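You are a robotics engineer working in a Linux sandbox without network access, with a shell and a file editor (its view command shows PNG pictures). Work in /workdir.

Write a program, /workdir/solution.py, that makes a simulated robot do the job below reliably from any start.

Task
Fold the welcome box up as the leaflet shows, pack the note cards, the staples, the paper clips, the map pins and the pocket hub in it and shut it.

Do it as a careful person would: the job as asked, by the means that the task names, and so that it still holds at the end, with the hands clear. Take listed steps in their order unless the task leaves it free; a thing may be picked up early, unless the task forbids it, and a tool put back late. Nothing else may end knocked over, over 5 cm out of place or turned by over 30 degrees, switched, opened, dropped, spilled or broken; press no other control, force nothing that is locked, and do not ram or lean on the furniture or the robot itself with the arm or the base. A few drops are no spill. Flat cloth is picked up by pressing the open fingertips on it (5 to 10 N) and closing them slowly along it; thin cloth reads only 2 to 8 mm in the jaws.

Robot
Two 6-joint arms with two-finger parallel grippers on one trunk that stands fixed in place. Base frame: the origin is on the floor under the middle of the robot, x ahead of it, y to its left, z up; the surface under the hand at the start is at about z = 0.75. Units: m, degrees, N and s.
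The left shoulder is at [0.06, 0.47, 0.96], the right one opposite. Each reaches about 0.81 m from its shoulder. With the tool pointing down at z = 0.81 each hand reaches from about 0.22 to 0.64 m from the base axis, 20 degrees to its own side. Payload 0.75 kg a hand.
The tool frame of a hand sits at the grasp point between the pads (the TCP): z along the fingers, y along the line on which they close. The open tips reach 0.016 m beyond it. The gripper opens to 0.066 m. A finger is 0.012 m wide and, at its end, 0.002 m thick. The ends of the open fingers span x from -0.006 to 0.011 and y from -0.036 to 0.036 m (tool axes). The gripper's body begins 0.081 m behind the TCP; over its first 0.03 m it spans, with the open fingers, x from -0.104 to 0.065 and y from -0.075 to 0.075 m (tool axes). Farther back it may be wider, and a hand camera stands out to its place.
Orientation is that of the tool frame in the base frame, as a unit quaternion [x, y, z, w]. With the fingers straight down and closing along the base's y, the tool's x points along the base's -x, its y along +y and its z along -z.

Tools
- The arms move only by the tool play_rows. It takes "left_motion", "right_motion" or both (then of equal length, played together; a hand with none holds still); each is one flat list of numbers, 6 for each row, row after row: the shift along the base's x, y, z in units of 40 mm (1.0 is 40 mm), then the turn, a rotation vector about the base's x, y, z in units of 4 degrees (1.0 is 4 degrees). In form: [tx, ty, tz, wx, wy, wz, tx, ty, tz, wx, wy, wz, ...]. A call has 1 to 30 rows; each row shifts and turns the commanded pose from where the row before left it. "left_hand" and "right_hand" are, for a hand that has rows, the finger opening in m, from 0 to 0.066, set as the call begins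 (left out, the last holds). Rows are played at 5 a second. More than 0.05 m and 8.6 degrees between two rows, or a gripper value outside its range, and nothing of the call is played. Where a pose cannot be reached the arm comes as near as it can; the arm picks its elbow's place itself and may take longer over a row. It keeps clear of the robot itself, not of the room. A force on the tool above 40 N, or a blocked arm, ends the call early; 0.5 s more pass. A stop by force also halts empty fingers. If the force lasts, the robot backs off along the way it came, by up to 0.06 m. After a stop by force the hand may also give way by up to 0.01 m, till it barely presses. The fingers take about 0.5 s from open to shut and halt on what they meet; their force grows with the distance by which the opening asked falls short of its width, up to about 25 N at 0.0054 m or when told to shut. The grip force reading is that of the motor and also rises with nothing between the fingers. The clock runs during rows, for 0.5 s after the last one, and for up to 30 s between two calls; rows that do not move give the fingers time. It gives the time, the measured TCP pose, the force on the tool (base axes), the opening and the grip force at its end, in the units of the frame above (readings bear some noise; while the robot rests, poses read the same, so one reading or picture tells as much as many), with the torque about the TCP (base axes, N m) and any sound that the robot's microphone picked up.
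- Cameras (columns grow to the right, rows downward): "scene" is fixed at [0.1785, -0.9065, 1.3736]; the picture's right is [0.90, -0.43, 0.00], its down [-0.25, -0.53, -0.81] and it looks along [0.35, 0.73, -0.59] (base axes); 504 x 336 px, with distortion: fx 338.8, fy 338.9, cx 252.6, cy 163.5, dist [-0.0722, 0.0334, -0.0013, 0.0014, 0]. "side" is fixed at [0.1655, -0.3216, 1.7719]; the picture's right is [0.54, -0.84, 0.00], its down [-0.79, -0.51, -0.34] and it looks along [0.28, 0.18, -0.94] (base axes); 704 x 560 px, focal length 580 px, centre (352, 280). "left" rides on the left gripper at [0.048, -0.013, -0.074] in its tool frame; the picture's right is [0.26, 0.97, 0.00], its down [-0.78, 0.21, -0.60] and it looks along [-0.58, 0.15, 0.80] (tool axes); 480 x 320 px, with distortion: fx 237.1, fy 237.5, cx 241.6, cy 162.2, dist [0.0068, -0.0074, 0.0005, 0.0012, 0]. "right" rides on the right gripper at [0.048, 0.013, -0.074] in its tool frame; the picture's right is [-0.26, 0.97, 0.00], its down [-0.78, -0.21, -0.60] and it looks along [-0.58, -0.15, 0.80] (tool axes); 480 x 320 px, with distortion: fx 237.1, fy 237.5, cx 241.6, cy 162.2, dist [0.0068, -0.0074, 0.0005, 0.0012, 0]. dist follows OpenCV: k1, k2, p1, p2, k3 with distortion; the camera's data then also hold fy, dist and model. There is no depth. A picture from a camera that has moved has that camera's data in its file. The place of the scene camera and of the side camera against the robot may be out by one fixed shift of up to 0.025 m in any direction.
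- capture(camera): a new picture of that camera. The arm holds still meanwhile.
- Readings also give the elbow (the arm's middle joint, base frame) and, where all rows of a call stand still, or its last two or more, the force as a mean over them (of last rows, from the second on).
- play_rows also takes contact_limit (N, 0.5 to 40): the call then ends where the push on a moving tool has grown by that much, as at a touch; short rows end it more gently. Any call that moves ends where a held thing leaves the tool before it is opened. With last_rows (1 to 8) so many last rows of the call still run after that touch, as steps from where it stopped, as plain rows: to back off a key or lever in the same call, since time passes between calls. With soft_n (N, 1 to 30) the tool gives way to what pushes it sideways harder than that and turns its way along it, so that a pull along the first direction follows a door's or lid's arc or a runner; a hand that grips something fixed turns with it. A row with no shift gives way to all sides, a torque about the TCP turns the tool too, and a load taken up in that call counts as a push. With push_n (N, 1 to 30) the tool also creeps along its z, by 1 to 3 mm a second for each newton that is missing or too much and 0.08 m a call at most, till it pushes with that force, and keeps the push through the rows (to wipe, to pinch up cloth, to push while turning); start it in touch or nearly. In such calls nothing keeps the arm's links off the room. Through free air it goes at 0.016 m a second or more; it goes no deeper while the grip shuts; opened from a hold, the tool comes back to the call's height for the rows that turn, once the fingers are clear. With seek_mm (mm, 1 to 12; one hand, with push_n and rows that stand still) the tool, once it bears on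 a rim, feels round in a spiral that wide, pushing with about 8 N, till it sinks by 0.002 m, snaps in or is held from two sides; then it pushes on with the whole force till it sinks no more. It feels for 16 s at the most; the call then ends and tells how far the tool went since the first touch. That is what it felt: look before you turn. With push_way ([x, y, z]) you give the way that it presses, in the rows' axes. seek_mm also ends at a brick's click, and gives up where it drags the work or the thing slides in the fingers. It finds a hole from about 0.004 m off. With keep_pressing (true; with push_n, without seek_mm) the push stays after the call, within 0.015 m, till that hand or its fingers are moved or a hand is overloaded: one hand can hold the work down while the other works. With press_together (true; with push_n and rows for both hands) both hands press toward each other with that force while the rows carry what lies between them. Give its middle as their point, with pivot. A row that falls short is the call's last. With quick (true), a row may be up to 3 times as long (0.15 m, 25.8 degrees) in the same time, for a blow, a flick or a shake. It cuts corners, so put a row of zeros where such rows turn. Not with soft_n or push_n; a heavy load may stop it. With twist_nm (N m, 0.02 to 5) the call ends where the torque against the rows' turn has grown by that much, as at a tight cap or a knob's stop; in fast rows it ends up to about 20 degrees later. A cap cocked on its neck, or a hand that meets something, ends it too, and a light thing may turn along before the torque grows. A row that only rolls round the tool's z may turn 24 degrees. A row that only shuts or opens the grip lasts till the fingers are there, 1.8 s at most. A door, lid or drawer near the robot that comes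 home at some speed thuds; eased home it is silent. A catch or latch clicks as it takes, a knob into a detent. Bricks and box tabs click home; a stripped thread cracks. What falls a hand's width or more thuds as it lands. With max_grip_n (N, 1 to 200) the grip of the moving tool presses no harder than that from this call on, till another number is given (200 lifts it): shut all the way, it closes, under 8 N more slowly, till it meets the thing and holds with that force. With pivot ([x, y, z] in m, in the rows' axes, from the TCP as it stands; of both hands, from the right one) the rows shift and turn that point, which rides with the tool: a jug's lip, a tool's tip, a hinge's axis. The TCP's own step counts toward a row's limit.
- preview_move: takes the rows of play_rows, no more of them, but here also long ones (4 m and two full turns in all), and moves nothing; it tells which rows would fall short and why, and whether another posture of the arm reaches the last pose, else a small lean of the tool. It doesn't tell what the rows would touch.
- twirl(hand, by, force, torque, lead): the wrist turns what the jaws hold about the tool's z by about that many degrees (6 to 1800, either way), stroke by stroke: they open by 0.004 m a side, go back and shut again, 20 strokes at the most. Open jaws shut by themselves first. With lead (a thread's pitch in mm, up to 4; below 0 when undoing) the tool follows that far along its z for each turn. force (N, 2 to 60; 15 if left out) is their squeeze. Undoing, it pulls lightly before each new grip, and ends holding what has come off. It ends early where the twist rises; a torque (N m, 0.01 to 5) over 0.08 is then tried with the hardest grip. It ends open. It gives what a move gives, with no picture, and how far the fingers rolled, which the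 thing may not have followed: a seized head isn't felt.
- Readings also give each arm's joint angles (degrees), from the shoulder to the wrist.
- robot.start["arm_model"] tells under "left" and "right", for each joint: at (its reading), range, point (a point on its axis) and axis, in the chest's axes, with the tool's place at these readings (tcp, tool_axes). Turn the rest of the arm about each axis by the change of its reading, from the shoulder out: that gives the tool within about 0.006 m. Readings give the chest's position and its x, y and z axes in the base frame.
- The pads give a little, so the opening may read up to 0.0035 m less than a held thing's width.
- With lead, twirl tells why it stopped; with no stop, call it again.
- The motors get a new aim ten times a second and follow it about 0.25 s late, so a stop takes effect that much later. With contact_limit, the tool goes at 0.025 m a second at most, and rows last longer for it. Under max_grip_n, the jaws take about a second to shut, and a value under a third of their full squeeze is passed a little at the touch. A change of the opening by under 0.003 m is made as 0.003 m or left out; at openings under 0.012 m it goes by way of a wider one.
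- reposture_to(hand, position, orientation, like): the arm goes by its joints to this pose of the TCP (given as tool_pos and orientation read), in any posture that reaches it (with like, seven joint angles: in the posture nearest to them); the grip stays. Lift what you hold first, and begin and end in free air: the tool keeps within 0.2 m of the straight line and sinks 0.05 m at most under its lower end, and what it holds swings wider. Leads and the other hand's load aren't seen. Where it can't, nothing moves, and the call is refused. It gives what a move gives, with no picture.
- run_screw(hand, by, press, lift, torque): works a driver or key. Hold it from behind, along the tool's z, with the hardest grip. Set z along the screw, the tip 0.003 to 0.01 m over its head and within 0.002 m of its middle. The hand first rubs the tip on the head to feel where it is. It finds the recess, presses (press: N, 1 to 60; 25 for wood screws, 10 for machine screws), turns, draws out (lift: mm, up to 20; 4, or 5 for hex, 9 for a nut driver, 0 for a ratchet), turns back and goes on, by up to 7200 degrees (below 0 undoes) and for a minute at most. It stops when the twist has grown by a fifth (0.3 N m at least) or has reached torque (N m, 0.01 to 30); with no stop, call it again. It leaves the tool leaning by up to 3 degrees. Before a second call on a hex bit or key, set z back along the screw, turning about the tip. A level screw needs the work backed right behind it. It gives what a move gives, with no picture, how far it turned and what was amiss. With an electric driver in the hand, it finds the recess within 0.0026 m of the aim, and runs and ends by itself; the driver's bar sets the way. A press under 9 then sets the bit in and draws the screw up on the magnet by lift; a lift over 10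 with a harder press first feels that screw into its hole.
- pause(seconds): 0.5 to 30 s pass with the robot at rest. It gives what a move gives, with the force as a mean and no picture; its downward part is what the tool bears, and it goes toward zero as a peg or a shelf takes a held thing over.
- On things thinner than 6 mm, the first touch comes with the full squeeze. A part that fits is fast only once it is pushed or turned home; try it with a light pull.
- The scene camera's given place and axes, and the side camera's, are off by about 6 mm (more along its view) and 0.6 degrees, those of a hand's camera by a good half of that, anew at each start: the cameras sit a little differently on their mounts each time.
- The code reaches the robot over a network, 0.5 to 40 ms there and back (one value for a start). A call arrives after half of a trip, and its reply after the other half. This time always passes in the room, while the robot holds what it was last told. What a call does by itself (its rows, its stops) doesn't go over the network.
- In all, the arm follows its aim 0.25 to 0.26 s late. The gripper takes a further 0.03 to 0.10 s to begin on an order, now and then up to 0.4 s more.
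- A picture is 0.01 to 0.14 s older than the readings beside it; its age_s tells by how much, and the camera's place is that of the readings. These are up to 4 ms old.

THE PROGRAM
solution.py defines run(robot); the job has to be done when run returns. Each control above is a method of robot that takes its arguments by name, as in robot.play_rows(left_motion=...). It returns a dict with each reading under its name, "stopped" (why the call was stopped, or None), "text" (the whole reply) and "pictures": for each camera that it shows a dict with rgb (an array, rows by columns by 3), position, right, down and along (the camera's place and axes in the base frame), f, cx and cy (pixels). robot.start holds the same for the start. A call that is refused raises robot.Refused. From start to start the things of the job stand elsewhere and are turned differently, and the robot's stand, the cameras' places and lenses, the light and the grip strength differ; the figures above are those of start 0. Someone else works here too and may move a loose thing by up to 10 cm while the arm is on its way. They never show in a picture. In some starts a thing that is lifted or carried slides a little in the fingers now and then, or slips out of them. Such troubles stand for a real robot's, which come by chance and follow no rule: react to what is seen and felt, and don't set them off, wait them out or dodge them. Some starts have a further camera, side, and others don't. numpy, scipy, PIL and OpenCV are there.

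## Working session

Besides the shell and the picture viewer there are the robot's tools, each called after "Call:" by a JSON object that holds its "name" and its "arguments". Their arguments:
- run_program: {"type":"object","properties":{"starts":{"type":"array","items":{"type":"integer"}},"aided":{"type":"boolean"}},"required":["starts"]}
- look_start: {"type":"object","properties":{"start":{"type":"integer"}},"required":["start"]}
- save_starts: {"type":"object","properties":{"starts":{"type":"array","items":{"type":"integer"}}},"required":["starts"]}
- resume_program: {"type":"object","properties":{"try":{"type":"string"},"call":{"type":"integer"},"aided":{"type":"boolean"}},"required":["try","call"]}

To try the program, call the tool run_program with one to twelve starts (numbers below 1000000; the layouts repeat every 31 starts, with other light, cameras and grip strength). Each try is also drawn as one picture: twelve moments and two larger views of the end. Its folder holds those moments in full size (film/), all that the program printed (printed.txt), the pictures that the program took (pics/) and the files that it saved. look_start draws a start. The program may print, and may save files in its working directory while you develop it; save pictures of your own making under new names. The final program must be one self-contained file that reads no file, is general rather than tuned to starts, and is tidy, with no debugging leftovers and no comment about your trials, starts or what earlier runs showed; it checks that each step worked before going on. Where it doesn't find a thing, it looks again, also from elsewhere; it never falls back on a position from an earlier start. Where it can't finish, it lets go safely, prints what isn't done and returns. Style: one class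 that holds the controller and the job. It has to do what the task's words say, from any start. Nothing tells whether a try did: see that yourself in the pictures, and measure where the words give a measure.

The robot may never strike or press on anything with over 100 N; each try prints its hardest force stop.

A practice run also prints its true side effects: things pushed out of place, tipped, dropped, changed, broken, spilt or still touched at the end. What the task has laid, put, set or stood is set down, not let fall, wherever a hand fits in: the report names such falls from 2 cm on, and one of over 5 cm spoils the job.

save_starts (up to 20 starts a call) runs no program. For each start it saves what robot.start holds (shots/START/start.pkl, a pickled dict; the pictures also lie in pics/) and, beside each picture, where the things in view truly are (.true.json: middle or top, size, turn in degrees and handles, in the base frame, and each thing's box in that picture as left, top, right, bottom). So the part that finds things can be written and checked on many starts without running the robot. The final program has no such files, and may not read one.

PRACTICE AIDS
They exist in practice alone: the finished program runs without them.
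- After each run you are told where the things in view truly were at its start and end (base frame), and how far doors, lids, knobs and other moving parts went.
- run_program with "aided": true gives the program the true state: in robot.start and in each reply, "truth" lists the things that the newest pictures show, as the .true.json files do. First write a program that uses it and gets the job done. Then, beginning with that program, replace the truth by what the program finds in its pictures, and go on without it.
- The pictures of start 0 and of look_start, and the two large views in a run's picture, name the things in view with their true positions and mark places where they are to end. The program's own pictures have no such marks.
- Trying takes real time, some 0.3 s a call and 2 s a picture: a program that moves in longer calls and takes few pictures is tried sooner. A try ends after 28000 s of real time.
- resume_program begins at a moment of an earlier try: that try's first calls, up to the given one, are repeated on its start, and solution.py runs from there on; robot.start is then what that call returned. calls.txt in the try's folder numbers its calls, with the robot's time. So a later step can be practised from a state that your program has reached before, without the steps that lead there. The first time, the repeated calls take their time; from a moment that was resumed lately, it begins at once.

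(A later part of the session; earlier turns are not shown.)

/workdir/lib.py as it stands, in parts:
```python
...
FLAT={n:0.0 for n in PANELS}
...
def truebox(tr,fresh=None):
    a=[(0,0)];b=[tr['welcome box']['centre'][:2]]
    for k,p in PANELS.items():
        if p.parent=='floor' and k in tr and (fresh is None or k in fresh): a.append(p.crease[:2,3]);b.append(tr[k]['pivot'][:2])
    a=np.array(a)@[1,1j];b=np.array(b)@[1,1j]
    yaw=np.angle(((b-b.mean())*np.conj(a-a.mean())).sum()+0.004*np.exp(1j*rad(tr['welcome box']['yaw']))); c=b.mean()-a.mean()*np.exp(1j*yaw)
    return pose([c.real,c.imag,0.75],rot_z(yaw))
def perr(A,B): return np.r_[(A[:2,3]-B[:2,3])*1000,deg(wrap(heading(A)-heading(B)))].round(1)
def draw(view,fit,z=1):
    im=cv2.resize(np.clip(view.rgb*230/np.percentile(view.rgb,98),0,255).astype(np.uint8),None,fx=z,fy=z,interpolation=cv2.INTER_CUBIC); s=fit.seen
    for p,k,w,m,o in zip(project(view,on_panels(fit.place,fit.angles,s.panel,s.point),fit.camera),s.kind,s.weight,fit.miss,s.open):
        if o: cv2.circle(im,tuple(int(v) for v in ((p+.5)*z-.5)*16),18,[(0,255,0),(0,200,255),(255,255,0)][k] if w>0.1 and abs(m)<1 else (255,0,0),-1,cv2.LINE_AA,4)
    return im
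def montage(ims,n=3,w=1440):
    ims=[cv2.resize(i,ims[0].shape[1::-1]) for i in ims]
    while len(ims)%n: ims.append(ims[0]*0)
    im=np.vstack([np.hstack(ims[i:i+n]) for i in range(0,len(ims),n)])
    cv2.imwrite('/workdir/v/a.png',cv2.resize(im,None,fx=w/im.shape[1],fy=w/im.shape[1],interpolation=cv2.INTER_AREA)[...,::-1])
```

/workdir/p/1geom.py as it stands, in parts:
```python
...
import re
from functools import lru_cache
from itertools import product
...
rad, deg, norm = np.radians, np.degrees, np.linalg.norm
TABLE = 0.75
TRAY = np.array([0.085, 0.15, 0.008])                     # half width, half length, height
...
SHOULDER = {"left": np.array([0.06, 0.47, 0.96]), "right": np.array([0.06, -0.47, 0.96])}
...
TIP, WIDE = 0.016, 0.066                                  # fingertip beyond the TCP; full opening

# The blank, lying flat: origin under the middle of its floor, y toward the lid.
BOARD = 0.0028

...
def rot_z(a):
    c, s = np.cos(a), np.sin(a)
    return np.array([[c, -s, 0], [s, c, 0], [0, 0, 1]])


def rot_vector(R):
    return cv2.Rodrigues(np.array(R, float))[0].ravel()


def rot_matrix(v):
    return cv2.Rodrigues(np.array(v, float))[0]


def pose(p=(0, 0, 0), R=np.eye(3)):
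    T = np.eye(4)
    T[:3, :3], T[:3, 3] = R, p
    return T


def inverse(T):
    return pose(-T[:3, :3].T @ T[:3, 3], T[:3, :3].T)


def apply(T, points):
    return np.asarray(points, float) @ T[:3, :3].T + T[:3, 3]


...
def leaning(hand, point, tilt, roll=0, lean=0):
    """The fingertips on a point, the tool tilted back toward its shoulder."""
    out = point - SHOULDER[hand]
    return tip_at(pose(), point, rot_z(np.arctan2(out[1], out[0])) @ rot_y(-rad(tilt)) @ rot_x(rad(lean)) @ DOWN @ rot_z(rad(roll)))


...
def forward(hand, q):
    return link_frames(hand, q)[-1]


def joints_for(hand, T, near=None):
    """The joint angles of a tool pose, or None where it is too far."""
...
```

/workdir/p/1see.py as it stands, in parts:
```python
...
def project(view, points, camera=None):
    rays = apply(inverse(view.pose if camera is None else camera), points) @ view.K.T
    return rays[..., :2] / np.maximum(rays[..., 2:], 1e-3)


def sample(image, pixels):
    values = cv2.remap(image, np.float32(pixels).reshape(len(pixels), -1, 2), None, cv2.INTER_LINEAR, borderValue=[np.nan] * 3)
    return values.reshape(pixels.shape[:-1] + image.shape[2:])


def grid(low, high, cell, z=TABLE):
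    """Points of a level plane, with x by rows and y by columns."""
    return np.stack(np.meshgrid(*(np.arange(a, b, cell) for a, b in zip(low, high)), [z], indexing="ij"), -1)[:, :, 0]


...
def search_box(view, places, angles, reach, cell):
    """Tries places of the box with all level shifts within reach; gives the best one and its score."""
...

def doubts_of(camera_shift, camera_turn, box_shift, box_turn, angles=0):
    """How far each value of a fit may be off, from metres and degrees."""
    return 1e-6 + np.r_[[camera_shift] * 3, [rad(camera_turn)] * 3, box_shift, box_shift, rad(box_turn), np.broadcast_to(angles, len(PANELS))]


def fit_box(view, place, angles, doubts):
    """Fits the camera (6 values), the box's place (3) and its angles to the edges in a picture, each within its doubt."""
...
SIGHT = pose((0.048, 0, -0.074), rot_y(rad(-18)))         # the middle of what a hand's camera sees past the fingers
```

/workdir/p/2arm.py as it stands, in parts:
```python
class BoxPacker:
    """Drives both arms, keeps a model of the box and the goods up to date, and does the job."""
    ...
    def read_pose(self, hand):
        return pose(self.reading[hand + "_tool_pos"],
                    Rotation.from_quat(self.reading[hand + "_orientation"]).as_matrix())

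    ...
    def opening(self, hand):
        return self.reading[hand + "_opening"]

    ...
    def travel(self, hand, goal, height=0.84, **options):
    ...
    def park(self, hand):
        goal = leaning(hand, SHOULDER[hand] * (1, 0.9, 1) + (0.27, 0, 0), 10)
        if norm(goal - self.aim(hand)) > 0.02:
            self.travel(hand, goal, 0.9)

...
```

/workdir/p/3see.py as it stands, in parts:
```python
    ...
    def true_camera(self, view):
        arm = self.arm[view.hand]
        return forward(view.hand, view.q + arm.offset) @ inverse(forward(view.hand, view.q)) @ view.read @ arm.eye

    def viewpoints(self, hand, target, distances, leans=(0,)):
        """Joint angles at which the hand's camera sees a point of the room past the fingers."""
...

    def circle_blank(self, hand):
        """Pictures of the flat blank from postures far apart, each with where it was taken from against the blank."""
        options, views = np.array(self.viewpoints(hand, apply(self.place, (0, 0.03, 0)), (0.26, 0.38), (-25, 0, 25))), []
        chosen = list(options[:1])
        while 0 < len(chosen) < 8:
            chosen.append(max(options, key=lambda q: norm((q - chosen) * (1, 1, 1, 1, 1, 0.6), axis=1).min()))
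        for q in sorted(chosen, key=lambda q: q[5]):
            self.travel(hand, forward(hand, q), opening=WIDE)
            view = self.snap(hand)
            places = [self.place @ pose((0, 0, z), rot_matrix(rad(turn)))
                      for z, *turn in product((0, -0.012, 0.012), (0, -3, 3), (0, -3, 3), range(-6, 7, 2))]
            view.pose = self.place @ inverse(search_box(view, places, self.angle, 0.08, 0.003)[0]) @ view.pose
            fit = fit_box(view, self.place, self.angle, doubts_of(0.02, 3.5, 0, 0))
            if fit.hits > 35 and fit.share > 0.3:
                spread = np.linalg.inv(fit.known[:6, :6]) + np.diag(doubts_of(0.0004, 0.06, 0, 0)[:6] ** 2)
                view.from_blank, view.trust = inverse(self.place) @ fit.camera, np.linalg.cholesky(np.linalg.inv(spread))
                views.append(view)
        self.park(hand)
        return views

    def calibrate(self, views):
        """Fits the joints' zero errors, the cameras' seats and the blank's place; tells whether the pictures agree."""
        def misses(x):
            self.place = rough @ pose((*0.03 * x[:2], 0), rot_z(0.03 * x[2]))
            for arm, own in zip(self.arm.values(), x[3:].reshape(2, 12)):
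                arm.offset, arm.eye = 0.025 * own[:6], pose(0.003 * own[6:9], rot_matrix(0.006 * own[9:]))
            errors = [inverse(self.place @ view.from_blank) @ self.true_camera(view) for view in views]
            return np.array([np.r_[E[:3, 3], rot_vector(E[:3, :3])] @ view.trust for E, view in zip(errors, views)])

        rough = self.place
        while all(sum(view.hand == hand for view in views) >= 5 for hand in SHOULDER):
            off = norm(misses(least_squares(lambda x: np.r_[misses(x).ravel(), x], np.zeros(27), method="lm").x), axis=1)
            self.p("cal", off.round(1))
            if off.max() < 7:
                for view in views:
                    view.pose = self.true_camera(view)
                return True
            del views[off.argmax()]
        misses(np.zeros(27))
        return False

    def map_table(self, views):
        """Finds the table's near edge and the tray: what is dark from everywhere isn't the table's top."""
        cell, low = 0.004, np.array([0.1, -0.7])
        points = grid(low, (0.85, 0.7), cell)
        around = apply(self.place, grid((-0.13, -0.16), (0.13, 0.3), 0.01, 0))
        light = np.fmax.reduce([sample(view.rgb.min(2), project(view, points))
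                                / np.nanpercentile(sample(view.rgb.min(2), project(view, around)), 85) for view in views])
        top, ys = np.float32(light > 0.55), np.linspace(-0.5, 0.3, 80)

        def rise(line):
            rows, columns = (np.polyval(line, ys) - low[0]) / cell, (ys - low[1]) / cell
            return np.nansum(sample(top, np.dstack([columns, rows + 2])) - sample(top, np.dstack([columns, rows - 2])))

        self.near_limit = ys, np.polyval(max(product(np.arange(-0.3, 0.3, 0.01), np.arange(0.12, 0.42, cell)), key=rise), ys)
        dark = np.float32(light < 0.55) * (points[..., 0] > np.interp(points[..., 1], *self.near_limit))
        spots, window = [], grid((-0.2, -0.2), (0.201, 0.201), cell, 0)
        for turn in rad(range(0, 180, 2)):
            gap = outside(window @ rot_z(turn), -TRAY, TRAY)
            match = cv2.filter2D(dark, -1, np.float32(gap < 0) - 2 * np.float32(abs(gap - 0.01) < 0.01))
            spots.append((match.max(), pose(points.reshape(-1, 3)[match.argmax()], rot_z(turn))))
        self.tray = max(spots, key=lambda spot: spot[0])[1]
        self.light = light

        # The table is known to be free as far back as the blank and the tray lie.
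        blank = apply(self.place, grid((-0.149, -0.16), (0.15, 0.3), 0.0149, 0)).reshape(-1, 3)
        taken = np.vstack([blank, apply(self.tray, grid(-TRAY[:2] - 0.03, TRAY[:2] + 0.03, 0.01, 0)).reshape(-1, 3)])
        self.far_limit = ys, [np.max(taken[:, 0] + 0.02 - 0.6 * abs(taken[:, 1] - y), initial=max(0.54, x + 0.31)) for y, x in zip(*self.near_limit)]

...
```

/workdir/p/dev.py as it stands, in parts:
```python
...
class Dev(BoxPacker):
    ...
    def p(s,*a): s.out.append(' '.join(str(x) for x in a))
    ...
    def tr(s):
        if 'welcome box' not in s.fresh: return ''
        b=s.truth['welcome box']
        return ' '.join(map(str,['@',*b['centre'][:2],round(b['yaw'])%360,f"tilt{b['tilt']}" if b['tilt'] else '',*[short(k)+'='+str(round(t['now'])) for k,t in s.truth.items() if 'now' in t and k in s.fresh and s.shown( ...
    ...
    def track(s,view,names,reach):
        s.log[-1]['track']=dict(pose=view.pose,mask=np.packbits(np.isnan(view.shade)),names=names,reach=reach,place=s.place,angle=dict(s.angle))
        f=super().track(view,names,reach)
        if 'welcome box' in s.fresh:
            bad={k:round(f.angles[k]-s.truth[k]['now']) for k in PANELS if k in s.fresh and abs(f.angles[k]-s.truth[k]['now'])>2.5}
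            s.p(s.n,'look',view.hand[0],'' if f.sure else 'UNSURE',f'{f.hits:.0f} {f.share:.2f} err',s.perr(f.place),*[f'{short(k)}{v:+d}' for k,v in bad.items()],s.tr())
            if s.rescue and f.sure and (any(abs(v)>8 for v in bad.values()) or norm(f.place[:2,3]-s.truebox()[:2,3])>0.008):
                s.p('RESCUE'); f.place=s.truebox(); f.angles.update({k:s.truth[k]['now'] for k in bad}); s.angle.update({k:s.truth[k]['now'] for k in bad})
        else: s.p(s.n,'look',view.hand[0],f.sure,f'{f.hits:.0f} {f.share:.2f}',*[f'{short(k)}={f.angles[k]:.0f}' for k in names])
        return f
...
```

Call:
{"name": "run_program", "arguments": {"starts": [0,20,8], "aided": true}}

```text
start 0: the program ran to its end; ended at 94 s after 30 calls; force stops 0; side effects: none; picture: runs/072_start0/film.png
truly, at the start (base frame, m): welcome box middle [0.347, -0.19, 0.751], turned 152.0 degrees; note cards middle [0.362, 0.132, 0.763], turned 91.0 degrees; welcome box inside top [0.346, -0.191, 0.753], turned 152.0 degrees; staples middle [0.447, 0.101, 0.762], turned 176.0 degrees; paper clips middle [0.447, 0.167, 0.764], turned -179.0 degrees; map pins middle [0.544, 0.094, 0.764], turned 174.0 degrees; pocket hub middle [0.544, 0.162, 0.762], turned -180.0 degrees; welcome box front wall middle [0.396, -0.096, 0.751], turned to -0.0 degrees (shut 90.0, open 0.0); welcome box wall top middle [0.409, -0.072, 0.751], turned to -0.0 degrees (shut 90.0, open 0.0); welcome box right front ear middle [0.286, -0.036, 0.751], turned to -0.0 degrees (shut 90.0, open 0.0); welcome box right side middle [0.236, -0.131, 0.751], turned to 0.0 degrees (shut 90.0, open 0.0); welcome box inner wall middle [0.422, -0.048, 0.751], turned to -0.0 degrees (shut 90.0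, open 0.0); welcome box back wall middle [0.297, -0.283, 0.751], turned to -0.0 degrees (shut 90.0, open 0.0); welcome box left front ear middle [0.508, -0.154, 0.751], turned to -0.0 degrees (shut 90.0, open 0.0); welcome box left side middle [0.458, -0.249, 0.751], turned to 0.0 degrees (shut 90.0, open 0.0); welcome box right back ear middle [0.187, -0.224, 0.751], turned to 0.0 degrees (shut 90.0, open 0.0)
truly, at the end (base frame, m): welcome box middle [0.347, -0.19, 0.751], turned 152.0 degrees; note cards middle [0.362, 0.132, 0.763], turned 91.0 degrees; welcome box inside top [0.346, -0.191, 0.753], turned 152.0 degrees; staples middle [0.447, 0.101, 0.762], turned 176.0 degrees; paper clips middle [0.447, 0.167, 0.764], turned -179.0 degrees; map pins middle [0.544, 0.094, 0.764], turned 174.0 degrees; pocket hub middle [0.544, 0.162, 0.762], turned -180.0 degrees; welcome box right lid wing middle [0.147, -0.32, 0.751], turned to 0.0 degrees (shut 90.0, open 0.0); welcome box lid middle [0.25, -0.372, 0.751], turned to -0.0 degrees (shut 90.0, open 0.0); welcome box lid flap middle [0.205, -0.457, 0.751], turned to 0.0 degrees (shut 90.0, open 0.0); welcome box right back ear middle [0.187, -0.224, 0.751], turned to 0.0 degrees (shut 90.0, open 0.0); welcome box back wall middle [0.297, -0.283, 0.751], turned to -0.0 degrees (shut 90.0, open 0.0); welcome box left lid wing middle [0.35, -0.429, 0.751], turned to 0.0 degrees (shut 90.0, open 0.0); welcome box right side middle [0.236, -0.131, 0.751], turned to 0.0 degrees (shut 90.0, open 0.0); welcome box left back ear middle [0.408, -0.341, 0.751], turned to 0.0 degrees (shut 90.0, open 0.0); welcome box left side middle [0.458, -0.249, 0.751], turned to 0.0 degrees (shut 90.0, open 0.0)
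truly, parts that move: welcome box front wall turns from 90 (shut) to 0 (open) degrees: -0 at the start, -0 to -0 on the way, -0 at the end; welcome box wall top turns from 90 (shut) to 0 (open) degrees: -0 at the start, -0 to -0 on the way, -0 at the end; welcome box right front ear turns from 90 (shut) to 0 (open) degrees: -0 at the start, -0 to -0 on the way, -0 at the end; welcome box right side turns from 90 (shut) to 0 (open) degrees: 0 at the start, 0 to 0 on the way, 0 at the end; welcome box inner wall turns from 90 (shut) to 0 (open) degrees: -0 at the start, -0 to -0 on the way, -0 at the end; welcome box back wall turns from 90 (shut) to 0 (open) degrees: -0 at the start, -0 to -0 on the way, -0 at the end; welcome box left front ear turns from 90 (shut) to 0 (open) degrees: -0 at the start, -0 to -0 on the way, -0 at the end; welcome box left side turns from 90 (shut) to 0 (open) degrees: 0 at the start, 0 to 0 on the way, 0 at the end

start 20: the program ran to its end; ended at 162 s after 51 calls; force stops 0; side effects: none; picture: runs/072_start20/film.png
truly, at the start (base frame, m): welcome box middle [0.481, -0.191, 0.751], turned 179.0 degrees; note cards middle [0.42, 0.151, 0.763], turned 70.0 degrees; welcome box inside top [0.481, -0.193, 0.753], turned 179.0 degrees; staples middle [0.489, 0.092, 0.762], turned 155.0 degrees; paper clips middle [0.512, 0.153, 0.764], turned 160.0 degrees; map pins middle [0.577, 0.051, 0.764], turned 153.0 degrees; pocket hub middle [0.601, 0.114, 0.762], turned 159.0 degrees; goods tray middle [0.51, 0.113, 0.754], turned 67.0 degrees; welcome box right front ear middle [0.359, -0.081, 0.751], turned to -0.0 degrees (shut 90.0, open 0.0); welcome box right side middle [0.356, -0.188, 0.751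], turned to 0.0 degrees (shut 90.0, open 0.0); welcome box inner wall middle [0.485, -0.031, 0.751], turned to -0.0 degrees (shut 90.0, open 0.0); welcome box wall top middle [0.485, -0.058, 0.751], turned to -0.0 degrees (shut 90.0, open 0.0); welcome box right back ear middle [0.354, -0.293, 0.751], turned to 0.0 degrees (shut 90.0, open 0.0); welcome box front wall middle [0.484, -0.085, 0.751], turned to -0.0 degrees (shut 90.0, open 0.0); welcome box back wall middle [0.479, -0.297, 0.751], turned to -0.0 degrees (shut 90.0, open 0.0); welcome box right lid wing middle [0.361, -0.398, 0.751], turned to 0.0 degrees (shut 90.0, open 0.0)
truly, at the end (base frame, m): welcome box middle [0.481, -0.191, 0.751], turned 179.0 degrees; note cards middle [0.42, 0.151, 0.763], turned 70.0 degrees; welcome box inside top [0.481, -0.193, 0.753], turned 179.0 degrees; staples middle [0.489, 0.092, 0.762], turned 155.0 degrees; paper clips middle [0.512, 0.153, 0.764], turned 160.0 degrees; map pins middle [0.577, 0.051, 0.764], turned 153.0 degrees; pocket hub middle [0.601, 0.114, 0.762], turned 159.0 degrees; welcome box right lid wing middle [0.361, -0.398, 0.751], turned to 0.0 degrees (shut 90.0, open 0.0); welcome box right back ear middle [0.354, -0.293, 0.751], turned to 0.0 degrees (shut 90.0, open 0.0); welcome box lid middle [0.477, -0.397, 0.751], turned to 0.0 degrees (shut 90.0, open 0.0); welcome box lid flap middle [0.474, -0.493, 0.751], turned to 0.0 degrees (shut 90.0, open 0.0); welcome box back wall middle [0.479, -0.297, 0.751], turned to -0.0 degrees (shut 90.0, open 0.0); welcome box right side middle [0.356, -0.188, 0.751], turned to 0.0 degrees (shut 90.0, open 0.0); welcome box left lid wing middle [0.592, -0.403, 0.751], turned to 0.0 degrees (shut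 90.0, open 0.0); welcome box left back ear middle [0.604, -0.299, 0.751], turned to 0.0 degrees (shut 90.0, open 0.0); welcome box right front ear middle [0.359, -0.081, 0.751], turned to -0.0 degrees (shut 90.0, open 0.0)
truly, parts that move: welcome box right front ear turns from 90 (shut) to 0 (open) degrees: -0 at the start, -0 to -0 on the way, -0 at the end; welcome box right side turns from 90 (shut) to 0 (open) degrees: 0 at the start, 0 to 0 on the way, 0 at the end; welcome box inner wall turns from 90 (shut) to 0 (open) degrees: -0 at the start, -0 to -0 on the way, -0 at the end; welcome box wall top turns from 90 (shut) to 0 (open) degrees: -0 at the start, -0 to -0 on the way, -0 at the end; welcome box right back ear turns from 90 (shut) to 0 (open) degrees: 0 at the start, 0 to 0 on the way, 0 at the end; welcome box front wall turns from 90 (shut) to 0 (open) degrees: -0 at the start, -0 to -0 on the way, -0 at the end; welcome box back wall turns from 90 (shut) to 0 (open) degrees: -0 at the start, -0 to -0 on the way, -0 at the end; welcome box right lid wing turns from 90 (shut) to 0 (open) degrees: 0 at the start, 0 to 0 on the way, 0 at the end

start 8: the program ran to its end; ended at 133 s after 49 calls; force stops 0; side effects: none; picture: runs/072_start8/film.png
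truly, at the start (base frame, m): welcome box middle [0.523, -0.32, 0.751], turned 163.0 degrees; note cards middle [0.388, 0.188, 0.763], turned -4.0 degrees; welcome box inside top [0.522, -0.321, 0.753], turned 163.0 degrees; staples middle [0.35, 0.106, 0.762], turned 81.0 degrees; paper clips middle [0.416, 0.1, 0.764], turned 86.0 degrees; map pins middle [0.334, 0.01, 0.764], turned 79.0 degrees; pocket hub middle [0.402, 0.004, 0.762], turned 85.0 degrees; welcome box right front ear middle [0.435, -0.18, 0.751], turned to -0.0 degrees (shut 90.0, open 0.0); goods tray middle [0.376, 0.091, 0.754], turned -7.0 degrees; welcome box right side middle [0.403, -0.282, 0.751], turned to 0.0 degrees (shut 90.0, open 0.0); welcome box right back ear middle [0.371, -0.383, 0.751], turned to 0.0 degrees (shut 90.0, open 0.0); welcome box front wall middle [0.554, -0.219, 0.751], turned to -0.0 degrees (shut 90.0, open 0.0); welcome box wall top middle [0.562, -0.193, 0.751], turned to -0.0 degrees (shut 90.0, open 0.0); welcome box inner wall middle [0.57, -0.167, 0.751], turned to -0.0 degrees (shut 90.0, open 0.0); welcome box back wall middle [0.491, -0.421, 0.751], turned to -0.0 degrees (shut 90.0, open 0.0); welcome box right lid wing middle [0.35, -0.485, 0.751], turned to 0.0 degrees (shut 90.0, open 0.0)
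truly, at the end (base frame, m): welcome box middle [0.523, -0.32, 0.751], turned 163.0 degrees; note cards middle [0.388, 0.188, 0.763], turned -4.0 degrees; welcome box inside top [0.522, -0.321, 0.753], turned 163.0 degrees; staples middle [0.35, 0.106, 0.762], turned 81.0 degrees; paper clips middle [0.416, 0.1, 0.764], turned 86.0 degrees; map pins middle [0.334, 0.01, 0.764], turned 79.0 degrees; pocket hub middle [0.402, 0.004, 0.762], turned 85.0 degrees; welcome box right back ear middle [0.371, -0.383, 0.751], turned to 0.0 degrees (shut 90.0, open 0.0); welcome box right lid wing middle [0.35, -0.485, 0.751], turned to 0.0 degrees (shut 90.0, open 0.0); welcome box right side middle [0.403, -0.282, 0.751], turned to 0.0 degrees (shut 90.0, open 0.0); welcome box back wall middle [0.491, -0.421, 0.751], turned to -0.0 degrees (shut 90.0, open 0.0); welcome box lid middle [0.461, -0.517, 0.751], turned to 0.0 degrees (shut 90.0, open 0.0); welcome box lid flap middle [0.432, -0.608, 0.751], turned to 0.0 degrees (shut 90.0, open 0.0); welcome box right front ear middle [0.435, -0.18, 0.751], turned to -0.0 degrees (shut 90.0, open 0.0); welcome box left lid wing middle [0.57, -0.554, 0.751], turned to 0.0 degrees (shut 90.0, open 0.0); welcome box left back ear middle [0.611, -0.458, 0.751], turned to 0.0 degrees (shut 90.0, open 0.0)
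truly, parts that move: welcome box right front ear turns from 90 (shut) to 0 (open) degrees: -0 at the start, -0 to -0 on the way, -0 at the end; welcome box right side turns from 90 (shut) to 0 (open) degrees: 0 at the start, 0 to 0 on the way, 0 at the end; welcome box right back ear turns from 90 (shut) to 0 (open) degrees: 0 at the start, 0 to 0 on the way, 0 at the end; welcome box front wall turns from 90 (shut) to 0 (open) degrees: -0 at the start, -0 to -0 on the way, -0 at the end; welcome box wall top turns from 90 (shut) to 0 (open) degrees: -0 at the start, -0 to -0 on the way, -0 at the end; welcome box inner wall turns from 90 (shut) to 0 (open) degrees: -0 at the start, -0 to -0 on the way, -0 at the end; welcome box back wall turns from 90 (shut) to 0 (open) degrees: -0 at the start, -0 to -0 on the way, -0 at the end; welcome box right lid wing turns from 90 (shut) to 0 (open) degrees: 0 at the start, 0 to 0 on the way, 0 at the end
```

```bash
cd /workdir; for r in $(ls -d runs/* | tail -3); do echo $r; cat $r/out.txt; done
```

```text
runs/072_start0
30 NOTE right hand out of reach, approached as far as the arm can : row 6 (row 6: the arm would meet the robot's body; short by 0.005 m and 3.0 degrees)
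f.circle_blank(hand)]
                                                   ~~~~~~~~~~~~~~~~~^^^^^^
  File "solution.py", line 724, in circle_blank
    self.travel(hand, forward(hand, q), opening=WIDE)
    ~~~~~~~~~~~^^^^^^^^^^^^^^^^^^^^^^^^^^^^^^^^^^^^^^
  File "solution.py", line 630, in travel
    self.play(hand, up + over[1:-1] + down[:1], **options)
    ~~~~~~~~~^^^^^^^^^^^^^^^^^^^^^^^^^^^^^^^^^^^^^^^^^^^^^
  File "solution.py", line 551, in play
    raise Trouble(f"the {hand} arm stopped: {reply['stopped'] or 'a row fell short'}")
<run_path>.Trouble: the right arm stopped: a row fell short

real 73 cpu 10 sim 94.1 calls 30
runs/072_start20
cal [17.5 38.5 53.1 16.1 15.6 12.6 22.5 18.7  3.7  5.5  5.3  5.9  9.5  2.3  3.9  6.3]
cal [11.2 40.6 13.4  9.4  9.5 20.8 18.9  3.9  5.4  5.1  6.6  9.6  2.4  3.3  6.6]
cal [ 2.5  5.9  4.2  5.4 21.7  3.2  4.   5.5  5.1  6.8  9.7  2.4  3.3  6.6]
cal [3.2 3.7 3.9 4.6 2.1 3.9 5.4 5.2 6.5 9.6 2.3 3.5 6.5]
cal [3.2 3.6 3.7 4.5 2.  5.5 5.5 3.2 3.5 1.2 4.2 5.7]
left [ 2.   0.2 -0.2 -3.8  4.  -3.3] [  0.4  -2.2 -10.2]
right [ 1.1 -0.1  0.2 -1.5  0.1 -1.2] [ 2.8 -1.   1.3]
box err -3.9 2.5 0.6 @ 0.481 -0.191 179  tray err -2.0 11.0 -1.0 edge [0.164 0.132]
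MARK surveyed 51 t 162.4
Traceback (most recent call last):
  File "solution.py", line 1109, in run
    try: job(d)
         ~~~^^^
  File "solution.py", line 1117, in job
    for n in ('right side','left side'): d.fold(n,88,90)
                                         ~~~~~~^^^^^^^^^
  File "solution.py", line 951, in fold
    way = self.arrange(lambda: self.pinch_way(name))
  File "solution.py", line 832, in arrange
    if GOOD - slack - cost <= found[0]:
       ^^^^
NameError: name 'GOOD' is not defined

real 126 cpu 18 sim 162.4 calls 51
runs/072_start8
cal [0.8 0.5 0.3 0.5 0.3 0.4 0.6 1.2 1.8 2.3 3.6 3.5 3.8 2.4 2.  1.9]
left [ 0.4 -0.1  0.4 -0.3  0.7  0.3] [-2.   1.3 -1.8]
right [ 0.  -0.1 -0.2  1.2  0.2 -2.3] [-3.7 -6.2  5. ]
box err -0.4 3.0 0.2 @ 0.523 -0.32 163  tray err 0.0 9.0 1.0 edge [0.201 0.161]
MARK surveyed 49 t 133.2
Traceback (most recent call last):
  File "solution.py", line 1109, in run
    try: job(d)
         ~~~^^^
  File "solution.py", line 1117, in job
    for n in ('right side','left side'): d.fold(n,88,90)
                                         ~~~~~~^^^^^^^^^
  File "solution.py", line 951, in fold
    way = self.arrange(lambda: self.pinch_way(name))
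  File "solution.py", line 832, in arrange
    if GOOD - slack - cost <= found[0]:
       ^^^^
NameError: name 'GOOD' is not defined

real 107 cpu 17 sim 133.2 calls 49
```

```bash
cd /workdir; cat >> lib.py <<'E'
class Replay:
    """BoxPacker on logged pictures"""
    def __new__(cls,run):
        L=pickle.load(open(f'/workdir/runs/{run}/log.pkl','rb')); r=Rec(start=L[0]['r']); b=BoxPacker(r); b.p=print; b.L=L
        def snap(e):
            r.capture=lambda camera: dict(e['r'],pictures={camera:e['pic']}); return b.snap(e['cam'])
        b.view=snap; return b
E
cat > t11.py <<'E'
from lib import *
b=Replay('072_start20'); B=truebox(b.L[-1]['truth']); ims=[]
for e in b.L[1:]:
    v=b.view(e)
    places = [B @ pose((0, 0, z), rot_matrix(rad(turn))) for z, *turn in product((0, -0.012, 0.012), (0, -3, 3), (0, -3, 3), range(-6, 7, 2))]
    P,sc=search_box(v,places,FLAT,0.08,0.003); v.pose=B@inverse(P)@v.pose
    f=fit_box(v,B,FLAT,doubts_of(.02,3.5,0,0)); im=draw(v,f); cv2.putText(im,f'{f.hits:.0f} {f.share:.2f}',(5,310),0,0.8,(255,0,0),2); ims.append(im)
ims=ims[:7]+ims[9:12]+[cv2.imread(f'runs/072_start{n}/light.png') for n in (20,8)]
montage(ims,4,1600)
E
python3 t11.py
```

```text
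Traceback (most recent call last):
  File "/workdir/t11.py", line 7, in <module>
    f=fit_box(v,B,FLAT,doubts_of(.02,3.5,0,0)); im=draw(v,f); cv2.putText(im,f'{f.hits:.0f} {f.share:.2f}',(5,310),0,0.8,(255,0,0),2); ims.append(im)
                                                   ~~~~^^^^^
  File "/workdir/lib.py", line 19, in draw
    if o: cv2.circle(im,tuple(int(v) for v in ((p+.5)*z-.5)*16),18,[(0,255,0),(0,200,255),(255,255,0)][k] if w>0.1 and abs(m)<1 else (255,0,0),-1,cv2.LINE_AA,4)
                                                                   ~~~~~~~~~~~~~~~~~~~~~~~~~~~~~~~~~~~^^^
IndexError: list index out of range
```

View /workdir/v/a.png

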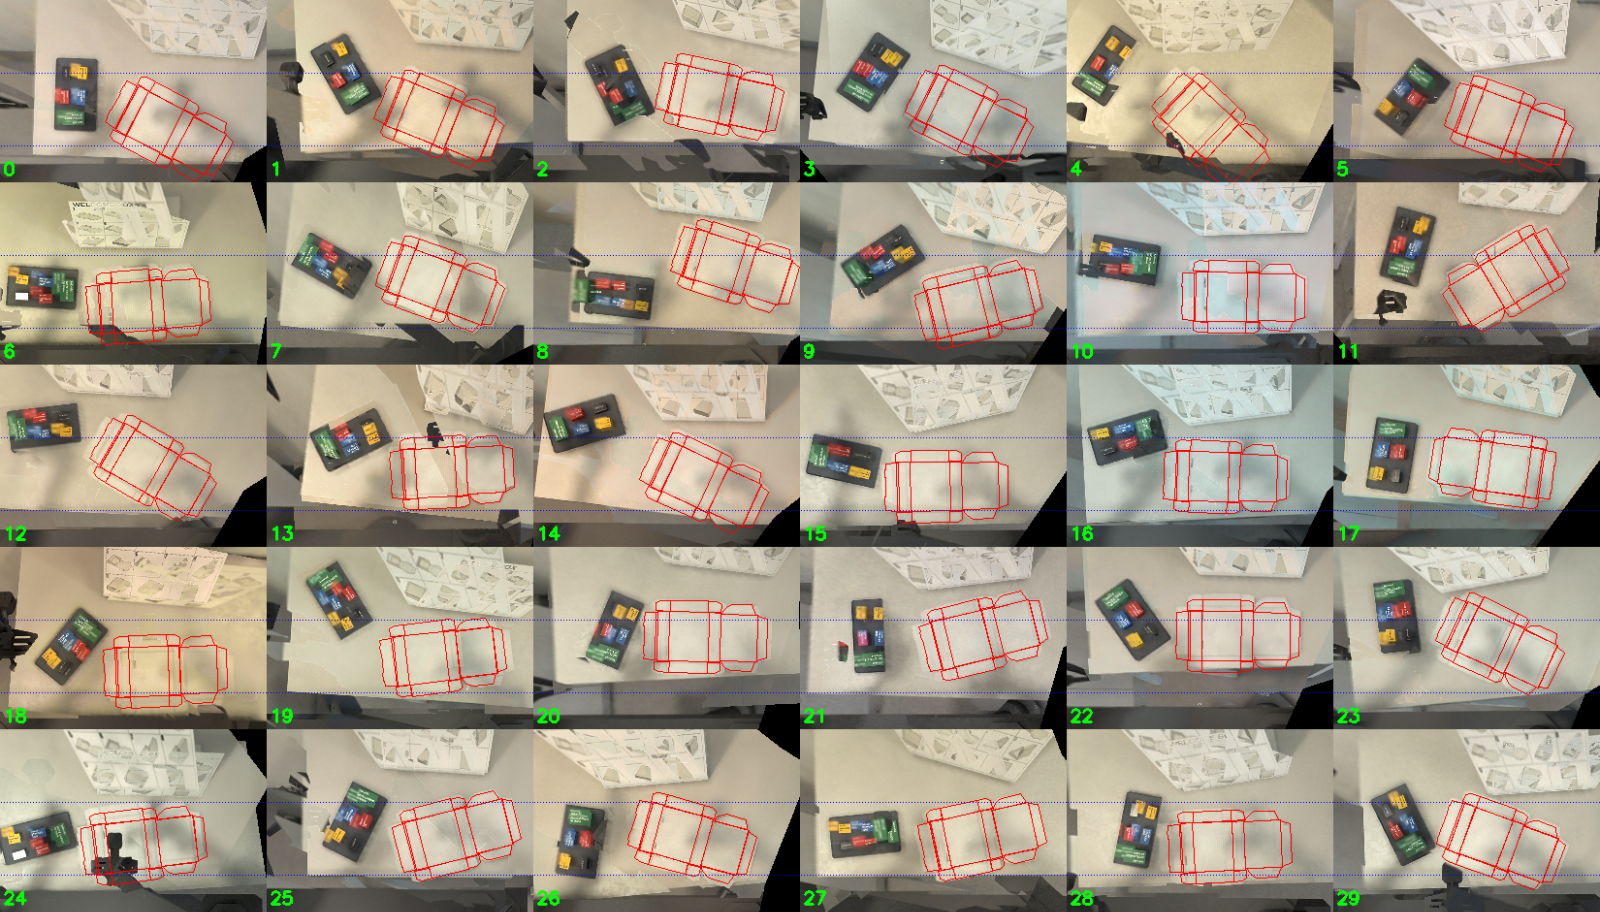

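```bash
cd /workdir; sed -i 's/(255,255,0)\]\[k\]/(255,255,0),(0,140,0)][k]/' lib.py; echo "cv2.imwrite('/workdir/v/a.png',np.zeros((8,8,3),np.uint8))" >> lib.py; sed -i 's/montage(ims,4,1600)/montage(ims,4,1500)/' t11.py; python3 t11.py
```

```text
(no output)
```

View /workdir/v/a.png

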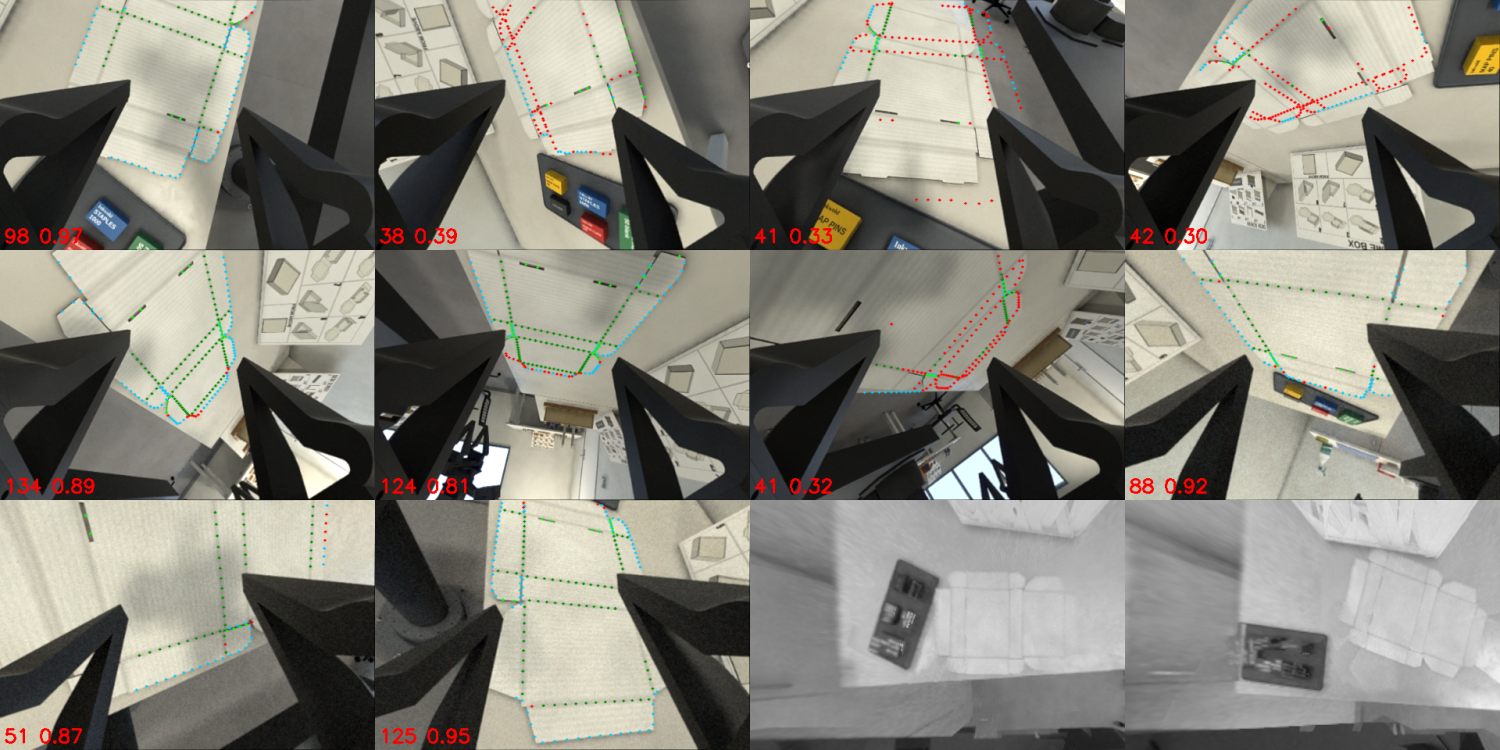

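```bash
cd /workdir; python3 - <<'E'
s=open('/workdir/p/3see.py').read()
a=s.index('    def circle_blank'); b=s.index('    def map_table')
s=s[:a]+'''    def circle_blank(self, hand):
        """Pictures of the flat blank from postures that are far apart."""
        target = min(apply(self.place, [(0, -0.03, 0), (0, 0.06, 0)]), key=lambda point: norm(point - SHOULDER[hand]))
        options = [q for q in self.viewpoints(hand, target, (0.28, 0.38, 0.45), (-25, 0, 25)) if (forward(hand, q) @ SIGHT)[2, 3] > TABLE + 0.22]
        chosen, views = options[:1], []
        while 0 < len(chosen) < 8:
            chosen.append(max(options, key=lambda q: norm((q - chosen) * (1, 1, 1, 1, 1, 0.6), axis=1).min()))
        for q in sorted(chosen, key=lambda q: q[5]):
            with suppress(Trouble):
                self.travel(hand, forward(hand, q), opening=WIDE)
                views.append(self.snap(hand))
        self.park(hand)
        return views

    def place_view(self, view):
        """Works out from where against the flat blank a picture was taken; tells whether that came out clearly."""
        view.pose = self.true_camera(view)
        places = [self.place @ pose((0, 0, z), rot_matrix(rad(turn)))
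                  for z, *turn in product((0, -0.013, 0.013), (0, -3.5, 3.5), (0, -3.5, 3.5), range(-8, 9, 2))]
        view.pose = self.place @ inverse(search_box(view, places, self.angle, 0.09, 0.003)[0]) @ view.pose
        for _ in range(2):
            fit = fit_box(view, self.place, self.angle, doubts_of(0.02, 3.5, 0, 0))
            view.pose = fit.camera
        spread = np.linalg.inv(fit.known[:6, :6] + np.eye(6)) + np.diag(doubts_of(0.0004, 0.06, 0, 0)[:6] ** 2)
        view.from_blank, view.trust = inverse(self.place) @ fit.camera, np.linalg.cholesky(np.linalg.inv(spread))
        return fit.hits > 35 and fit.share > 0.58

    def calibrate(self, views):
        """Fits the joints' zero errors, the cameras' seats and the blank's place; tells whether the pictures agree."""
        def misses(x):
            self.place = rough @ pose((*0.03 * x[:2], 0), rot_z(0.03 * x[2]))
            for arm, own in zip(self.arm.values(), x[3:].reshape(2, 12)):
                arm.offset, arm.eye = 0.025 * own[:6], pose((0.004, 0.004, 0.007) * own[6:9], rot_matrix(0.006 * own[9:]))
            errors = [inverse(self.place @ view.from_blank) @ self.true_camera(view) for view in placed]
            return np.reshape([np.r_[E[:3, 3], rot_vector(E[:3, :3])] @ view.trust for E, view in zip(errors, placed)], (-1, 6))

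        rough, placed = self.place, []
        for _ in range(3):
            placed += [view for view in views if not any(view is other for other in placed) and self.place_view(view)]
            while placed:
                self.sol = least_squares(lambda x: np.r_[misses(x).ravel(), x], np.zeros(27), method="lm")
                off = norm(misses(self.sol.x), axis=1)
                if off.max() < 7:
                    break
                del placed[off.argmax()]
        self.p("cal", *off.round().astype(int))
        for view in views:
            view.pose = self.true_camera(view)
        return all(sum(view.hand == hand for view in placed) >= 5 for hand in SHOULDER)

'''+s[b:]
s=s.replace("top, ys = np.float32(light > 0.55), np.linspace(-0.5, 0.3, 80)","top, ys = np.clip(light, 0.55, 0.8), np.linspace(-0.5, 0.3, 80)")
s=s.replace("dark = np.float32(light < 0.55)","dark = np.float32(light < 0.65)")
s=s.replace("spots.append((match.max(), pose(points.reshape(-1, 3)[match.argmax()], rot_z(turn))))","match = cv2.blur(match, (5, 5))\n            spots.append((match.max(), pose(points.reshape(-1, 3)[match.argmax()], rot_z(turn))))")
s=s.replace("np.float32(gap < 0) - 2 * np.float32(abs(gap - 0.01) < 0.01))","np.float32(np.clip(-gap / 0.006, -1, 1) * (gap < 0.02)))")
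s=s.replace("window @ rot_z(turn), -TRAY, TRAY)","window @ rot_z(turn), -TRAY, TRAY)")
open('/workdir/p/3see.py','w').write(s)
s=open('/workdir/p/1geom.py').read()
s=s.replace("from functools import","from contextlib import suppress\nfrom functools import")
s=s.replace("\n# The blank, lying","GOOD = -7                                                 # the score of a way that needs no bettering\n\n# The blank, lying")
open('/workdir/p/1geom.py','w').write(s)
E
cat > t11.py <<'E'
from lib import *
for n in (20,8):
    b=Replay(f'072_start{n}'); tr=b.L[-1]['truth']; B=truebox(tr); b.place=pose((.015,-.01,0))@B
    V=[b.view(e) for e in b.L[1:]]; t=time.time()
    print(b.calibrate(V),perr(b.place,B),time.time()-t)
    C=np.linalg.inv(b.sol.jac.T@b.sol.jac); X=np.random.multivariate_normal(0*b.sol.x,C,200)
    for i,(h,a) in enumerate(b.arm.items()):
        q=joints_for(h,leaning(h,apply(B,(0,-.08,0)) if h=='right' else np.array([.42,-.1,.76]),35))
        print(h,deg(a.offset).round(1),(a.eye[:3,3]*1000).round(1),1000*np.std([apply(inverse(B@pose((*.03*x[:2],0),rot_z(.03*x[2])))@forward(h,q+.025*x[3+12*i:9+12*i]),(0,0,TIP)) for x in X],0))
    b.map_table(V); t=tr['goods tray']; print(b.near_limit[1][[0,-1]],perr(b.tray,pose(t['centre'],rot_z(rad(t['yaw'])))))
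L=pickle.load(open('runs/072_start0/log.pkl','rb')); print(len(L),L[-1]['r']['right_joint angles'])
b=Replay('072_start0'); b.place=truebox(L[-1]['truth']); b.arm['left'].q=np.array([0,0,1,0,1,0.])
b.travel=lambda h,T,*a,**k: print(T[:3,3].round(2),deg(joints_for(h,T)).round()); b.snap=lambda h:0
b.circle_blank('right')
E
python3 t11.py
```

```text
cal 5 5 3 5 3 6 6 3 4 1 4 6 5 6 3
True [-4.2  2.7  0.7] 28.77442455291748
left [ 1.9 -0.2  0.2 -3.6  4.  -3.6] [ 0.6 -2.  -8.3] [0.3441 0.3756 0.5127]
right [ 1.1 -0.1  0.2 -1.5  0.2 -1.3] [ 2.9 -0.9  1.3] [0.3114 0.2704 0.6049]
[0.325 0.285] [-6. 15.  3.]
cal 1 1 0 1 0 0 1 1 2 2 3 4 4 2 2 2
True [-0.6  3.7  0.3] 20.085702419281006
left [ 0.4  0.3 -0.  -0.2  0.7  0.2] [-1.7  1.9 -4.3] [1.948  1.4985 2.8568]
right [ 0.1 -0.1 -0.2  1.2  0.2 -2.2] [-3.7 -6.2  5. ] [0.286  0.2054 0.5125]
[0.161 0.185] [   0.    9. -179.]
10 [-23.1, -34.3, 0.0, 149.7, 41.1, 64.5, -148.9]
[ 0.25 -0.45  0.95] [ -32.  -36.  151.   40.   70. -155.]
[ 0.28 -0.16  0.92] [  71.   17.  101.  -31.   79. -118.]
[ 0.04 -0.3   0.98] [ 152.  -25.  147.  -44.   93. -115.]
[ 0.14 -0.4   1.02] [ 41. -74. 144.  -0.  83.   0.]
[ 0.39 -0.21  1.03] [ 31.  24.  64.  16. 109.  85.]
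[ 0.3  -0.28  0.94] [ 31. -16. 133.  18.  45. 129.]
[ 0.11 -0.29  0.95] [115. -36. 151. -40.  70. 155.]
[ 0.23 -0.5   0.99] [-62. -34. 145.  41.  90. 156.]
```

```bash
cd /workdir; cat > t12.py <<'E'
from lib import *
ims=[]; out={}
for n in (20,8):
    b=Replay(f'072_start{n}'); tr=b.L[-1]['truth']; B=truebox(tr); b.place=B
    V=[b.view(e) for e in b.L[1:]]; b.calibrate(V)
    for h,a in b.arm.items():
        W=[(v,e) for v,e in zip(V,b.L[1:]) if v.hand==h]; v,e=W[0]; b.reading=e['r']
        E=inverse(b.read_pose(h))@v.read
        im=np.max([w.rgb/np.percentile(w.rgb,85) for w,_ in W],0); op=b.opening(h); out[n,h]=(im,E,a.eye,v.K,op)
        for s in (-1,1):
            P=[(x,s*(op/2+y),TIP) for x in (-.0055,.0055) for y in (0,.0017)]
            c=project(v,np.mean(P,0),E).round().astype(int)
            cr=cv2.resize(np.uint8(np.clip(im[c[1]-25:c[1]+25,c[0]-25:c[0]+25],0,1)**.5*255),None,fx=7,fy=7,interpolation=cv2.INTER_CUBIC)
            for p in project(v,P,E@a.eye): cv2.circle(cr,tuple(int(u) for u in (p-c+25.5)*7),3,(255,0,0),-1)
            ims.append(cr)
        print(n,h,op,E[:3,3])
montage(ims,4,1200); pickle.dump(out,open('v/tips.pkl','wb'))
E
python3 t12.py
```

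```text
cal 5 5 3 5 3 5 6 3 4 2 4 6 5 6 3
20 left 0.066 [ 0.0483 -0.0129 -0.0742]
20 right 0.066 [ 0.0481  0.0128 -0.0742]
cal 1 1 0 1 0 0 1 1 2 3 4 4 2 2 2 2
8 left 0.0661 [ 0.0487 -0.0133 -0.0738]
8 right 0.0661 [ 0.0483  0.0128 -0.0743]
```

View /workdir/v/a.png

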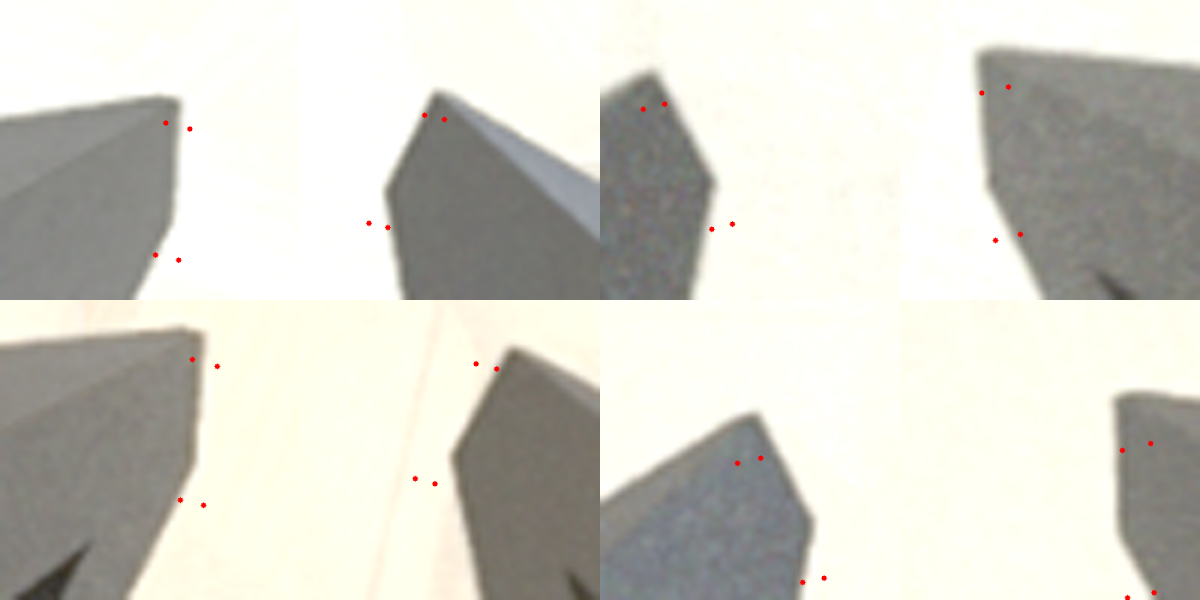

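```bash
cd /workdir; python3 - <<'E'
s=open('/workdir/p/1see.py').read()
s=s.replace('''def doubts_of(''','''def finger_corners(views):
    """The pixels of the open fingertips' inner corners: the fingers are what is dark in all of a hand's pictures."""
    light, view = np.max([view.rgb.mean(2) / np.percentile(view.rgb, 85) for view in views], 0), views[0]
    corners = []
    for corner in CORNERS:
        near, beyond = project(view, [corner, corner * (1.2, 0.96, 1)], view.seat)
        pixels = grid(near - 30, near + 30, 0.25)[..., :2]
        pixels = pixels[sample(light, pixels) < 0.62]
        corners.append(pixels[np.argsort(pixels @ (beyond - near))[-12:]].mean(0) if len(pixels) else near)
    return np.array(corners)


def doubts_of(''')
s+="CORNERS = np.array([(0.0078, y, TIP) for y in (-0.0333, 0.0333)])\n"
open('/workdir/p/1see.py','w').write(s)
E
cat > t12.py <<'E'
from lib import *
out=pickle.load(open('v/tips.pkl','rb'))
for k,(im,E,eye,K,op) in out.items():
    v=Rec(rgb=im,K=K,seat=E); im2=im.copy()
    v.rgb=np.minimum(im,1); c=finger_corners([v]); C=E@eye
    r=np.c_[c,[1,1]]@np.linalg.inv(K).T@C[:3,:3].T; P=C[:3,3]+r*((TIP-C[2,3])/r[:,2])[:,None]
    print(k,(P[:,:2]*1000).round(1).ravel())
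E
python3 t12.py
```

```text
(20, 'left') [  7.4 -34.    7.6  33. ]
(20, 'right') [  8.  -32.6   8.1  33.1]
(8, 'left') [  7.4 -34.3   7.4  35. ]
(8, 'right') [  8.8 -31.9   9.   32.8]
```

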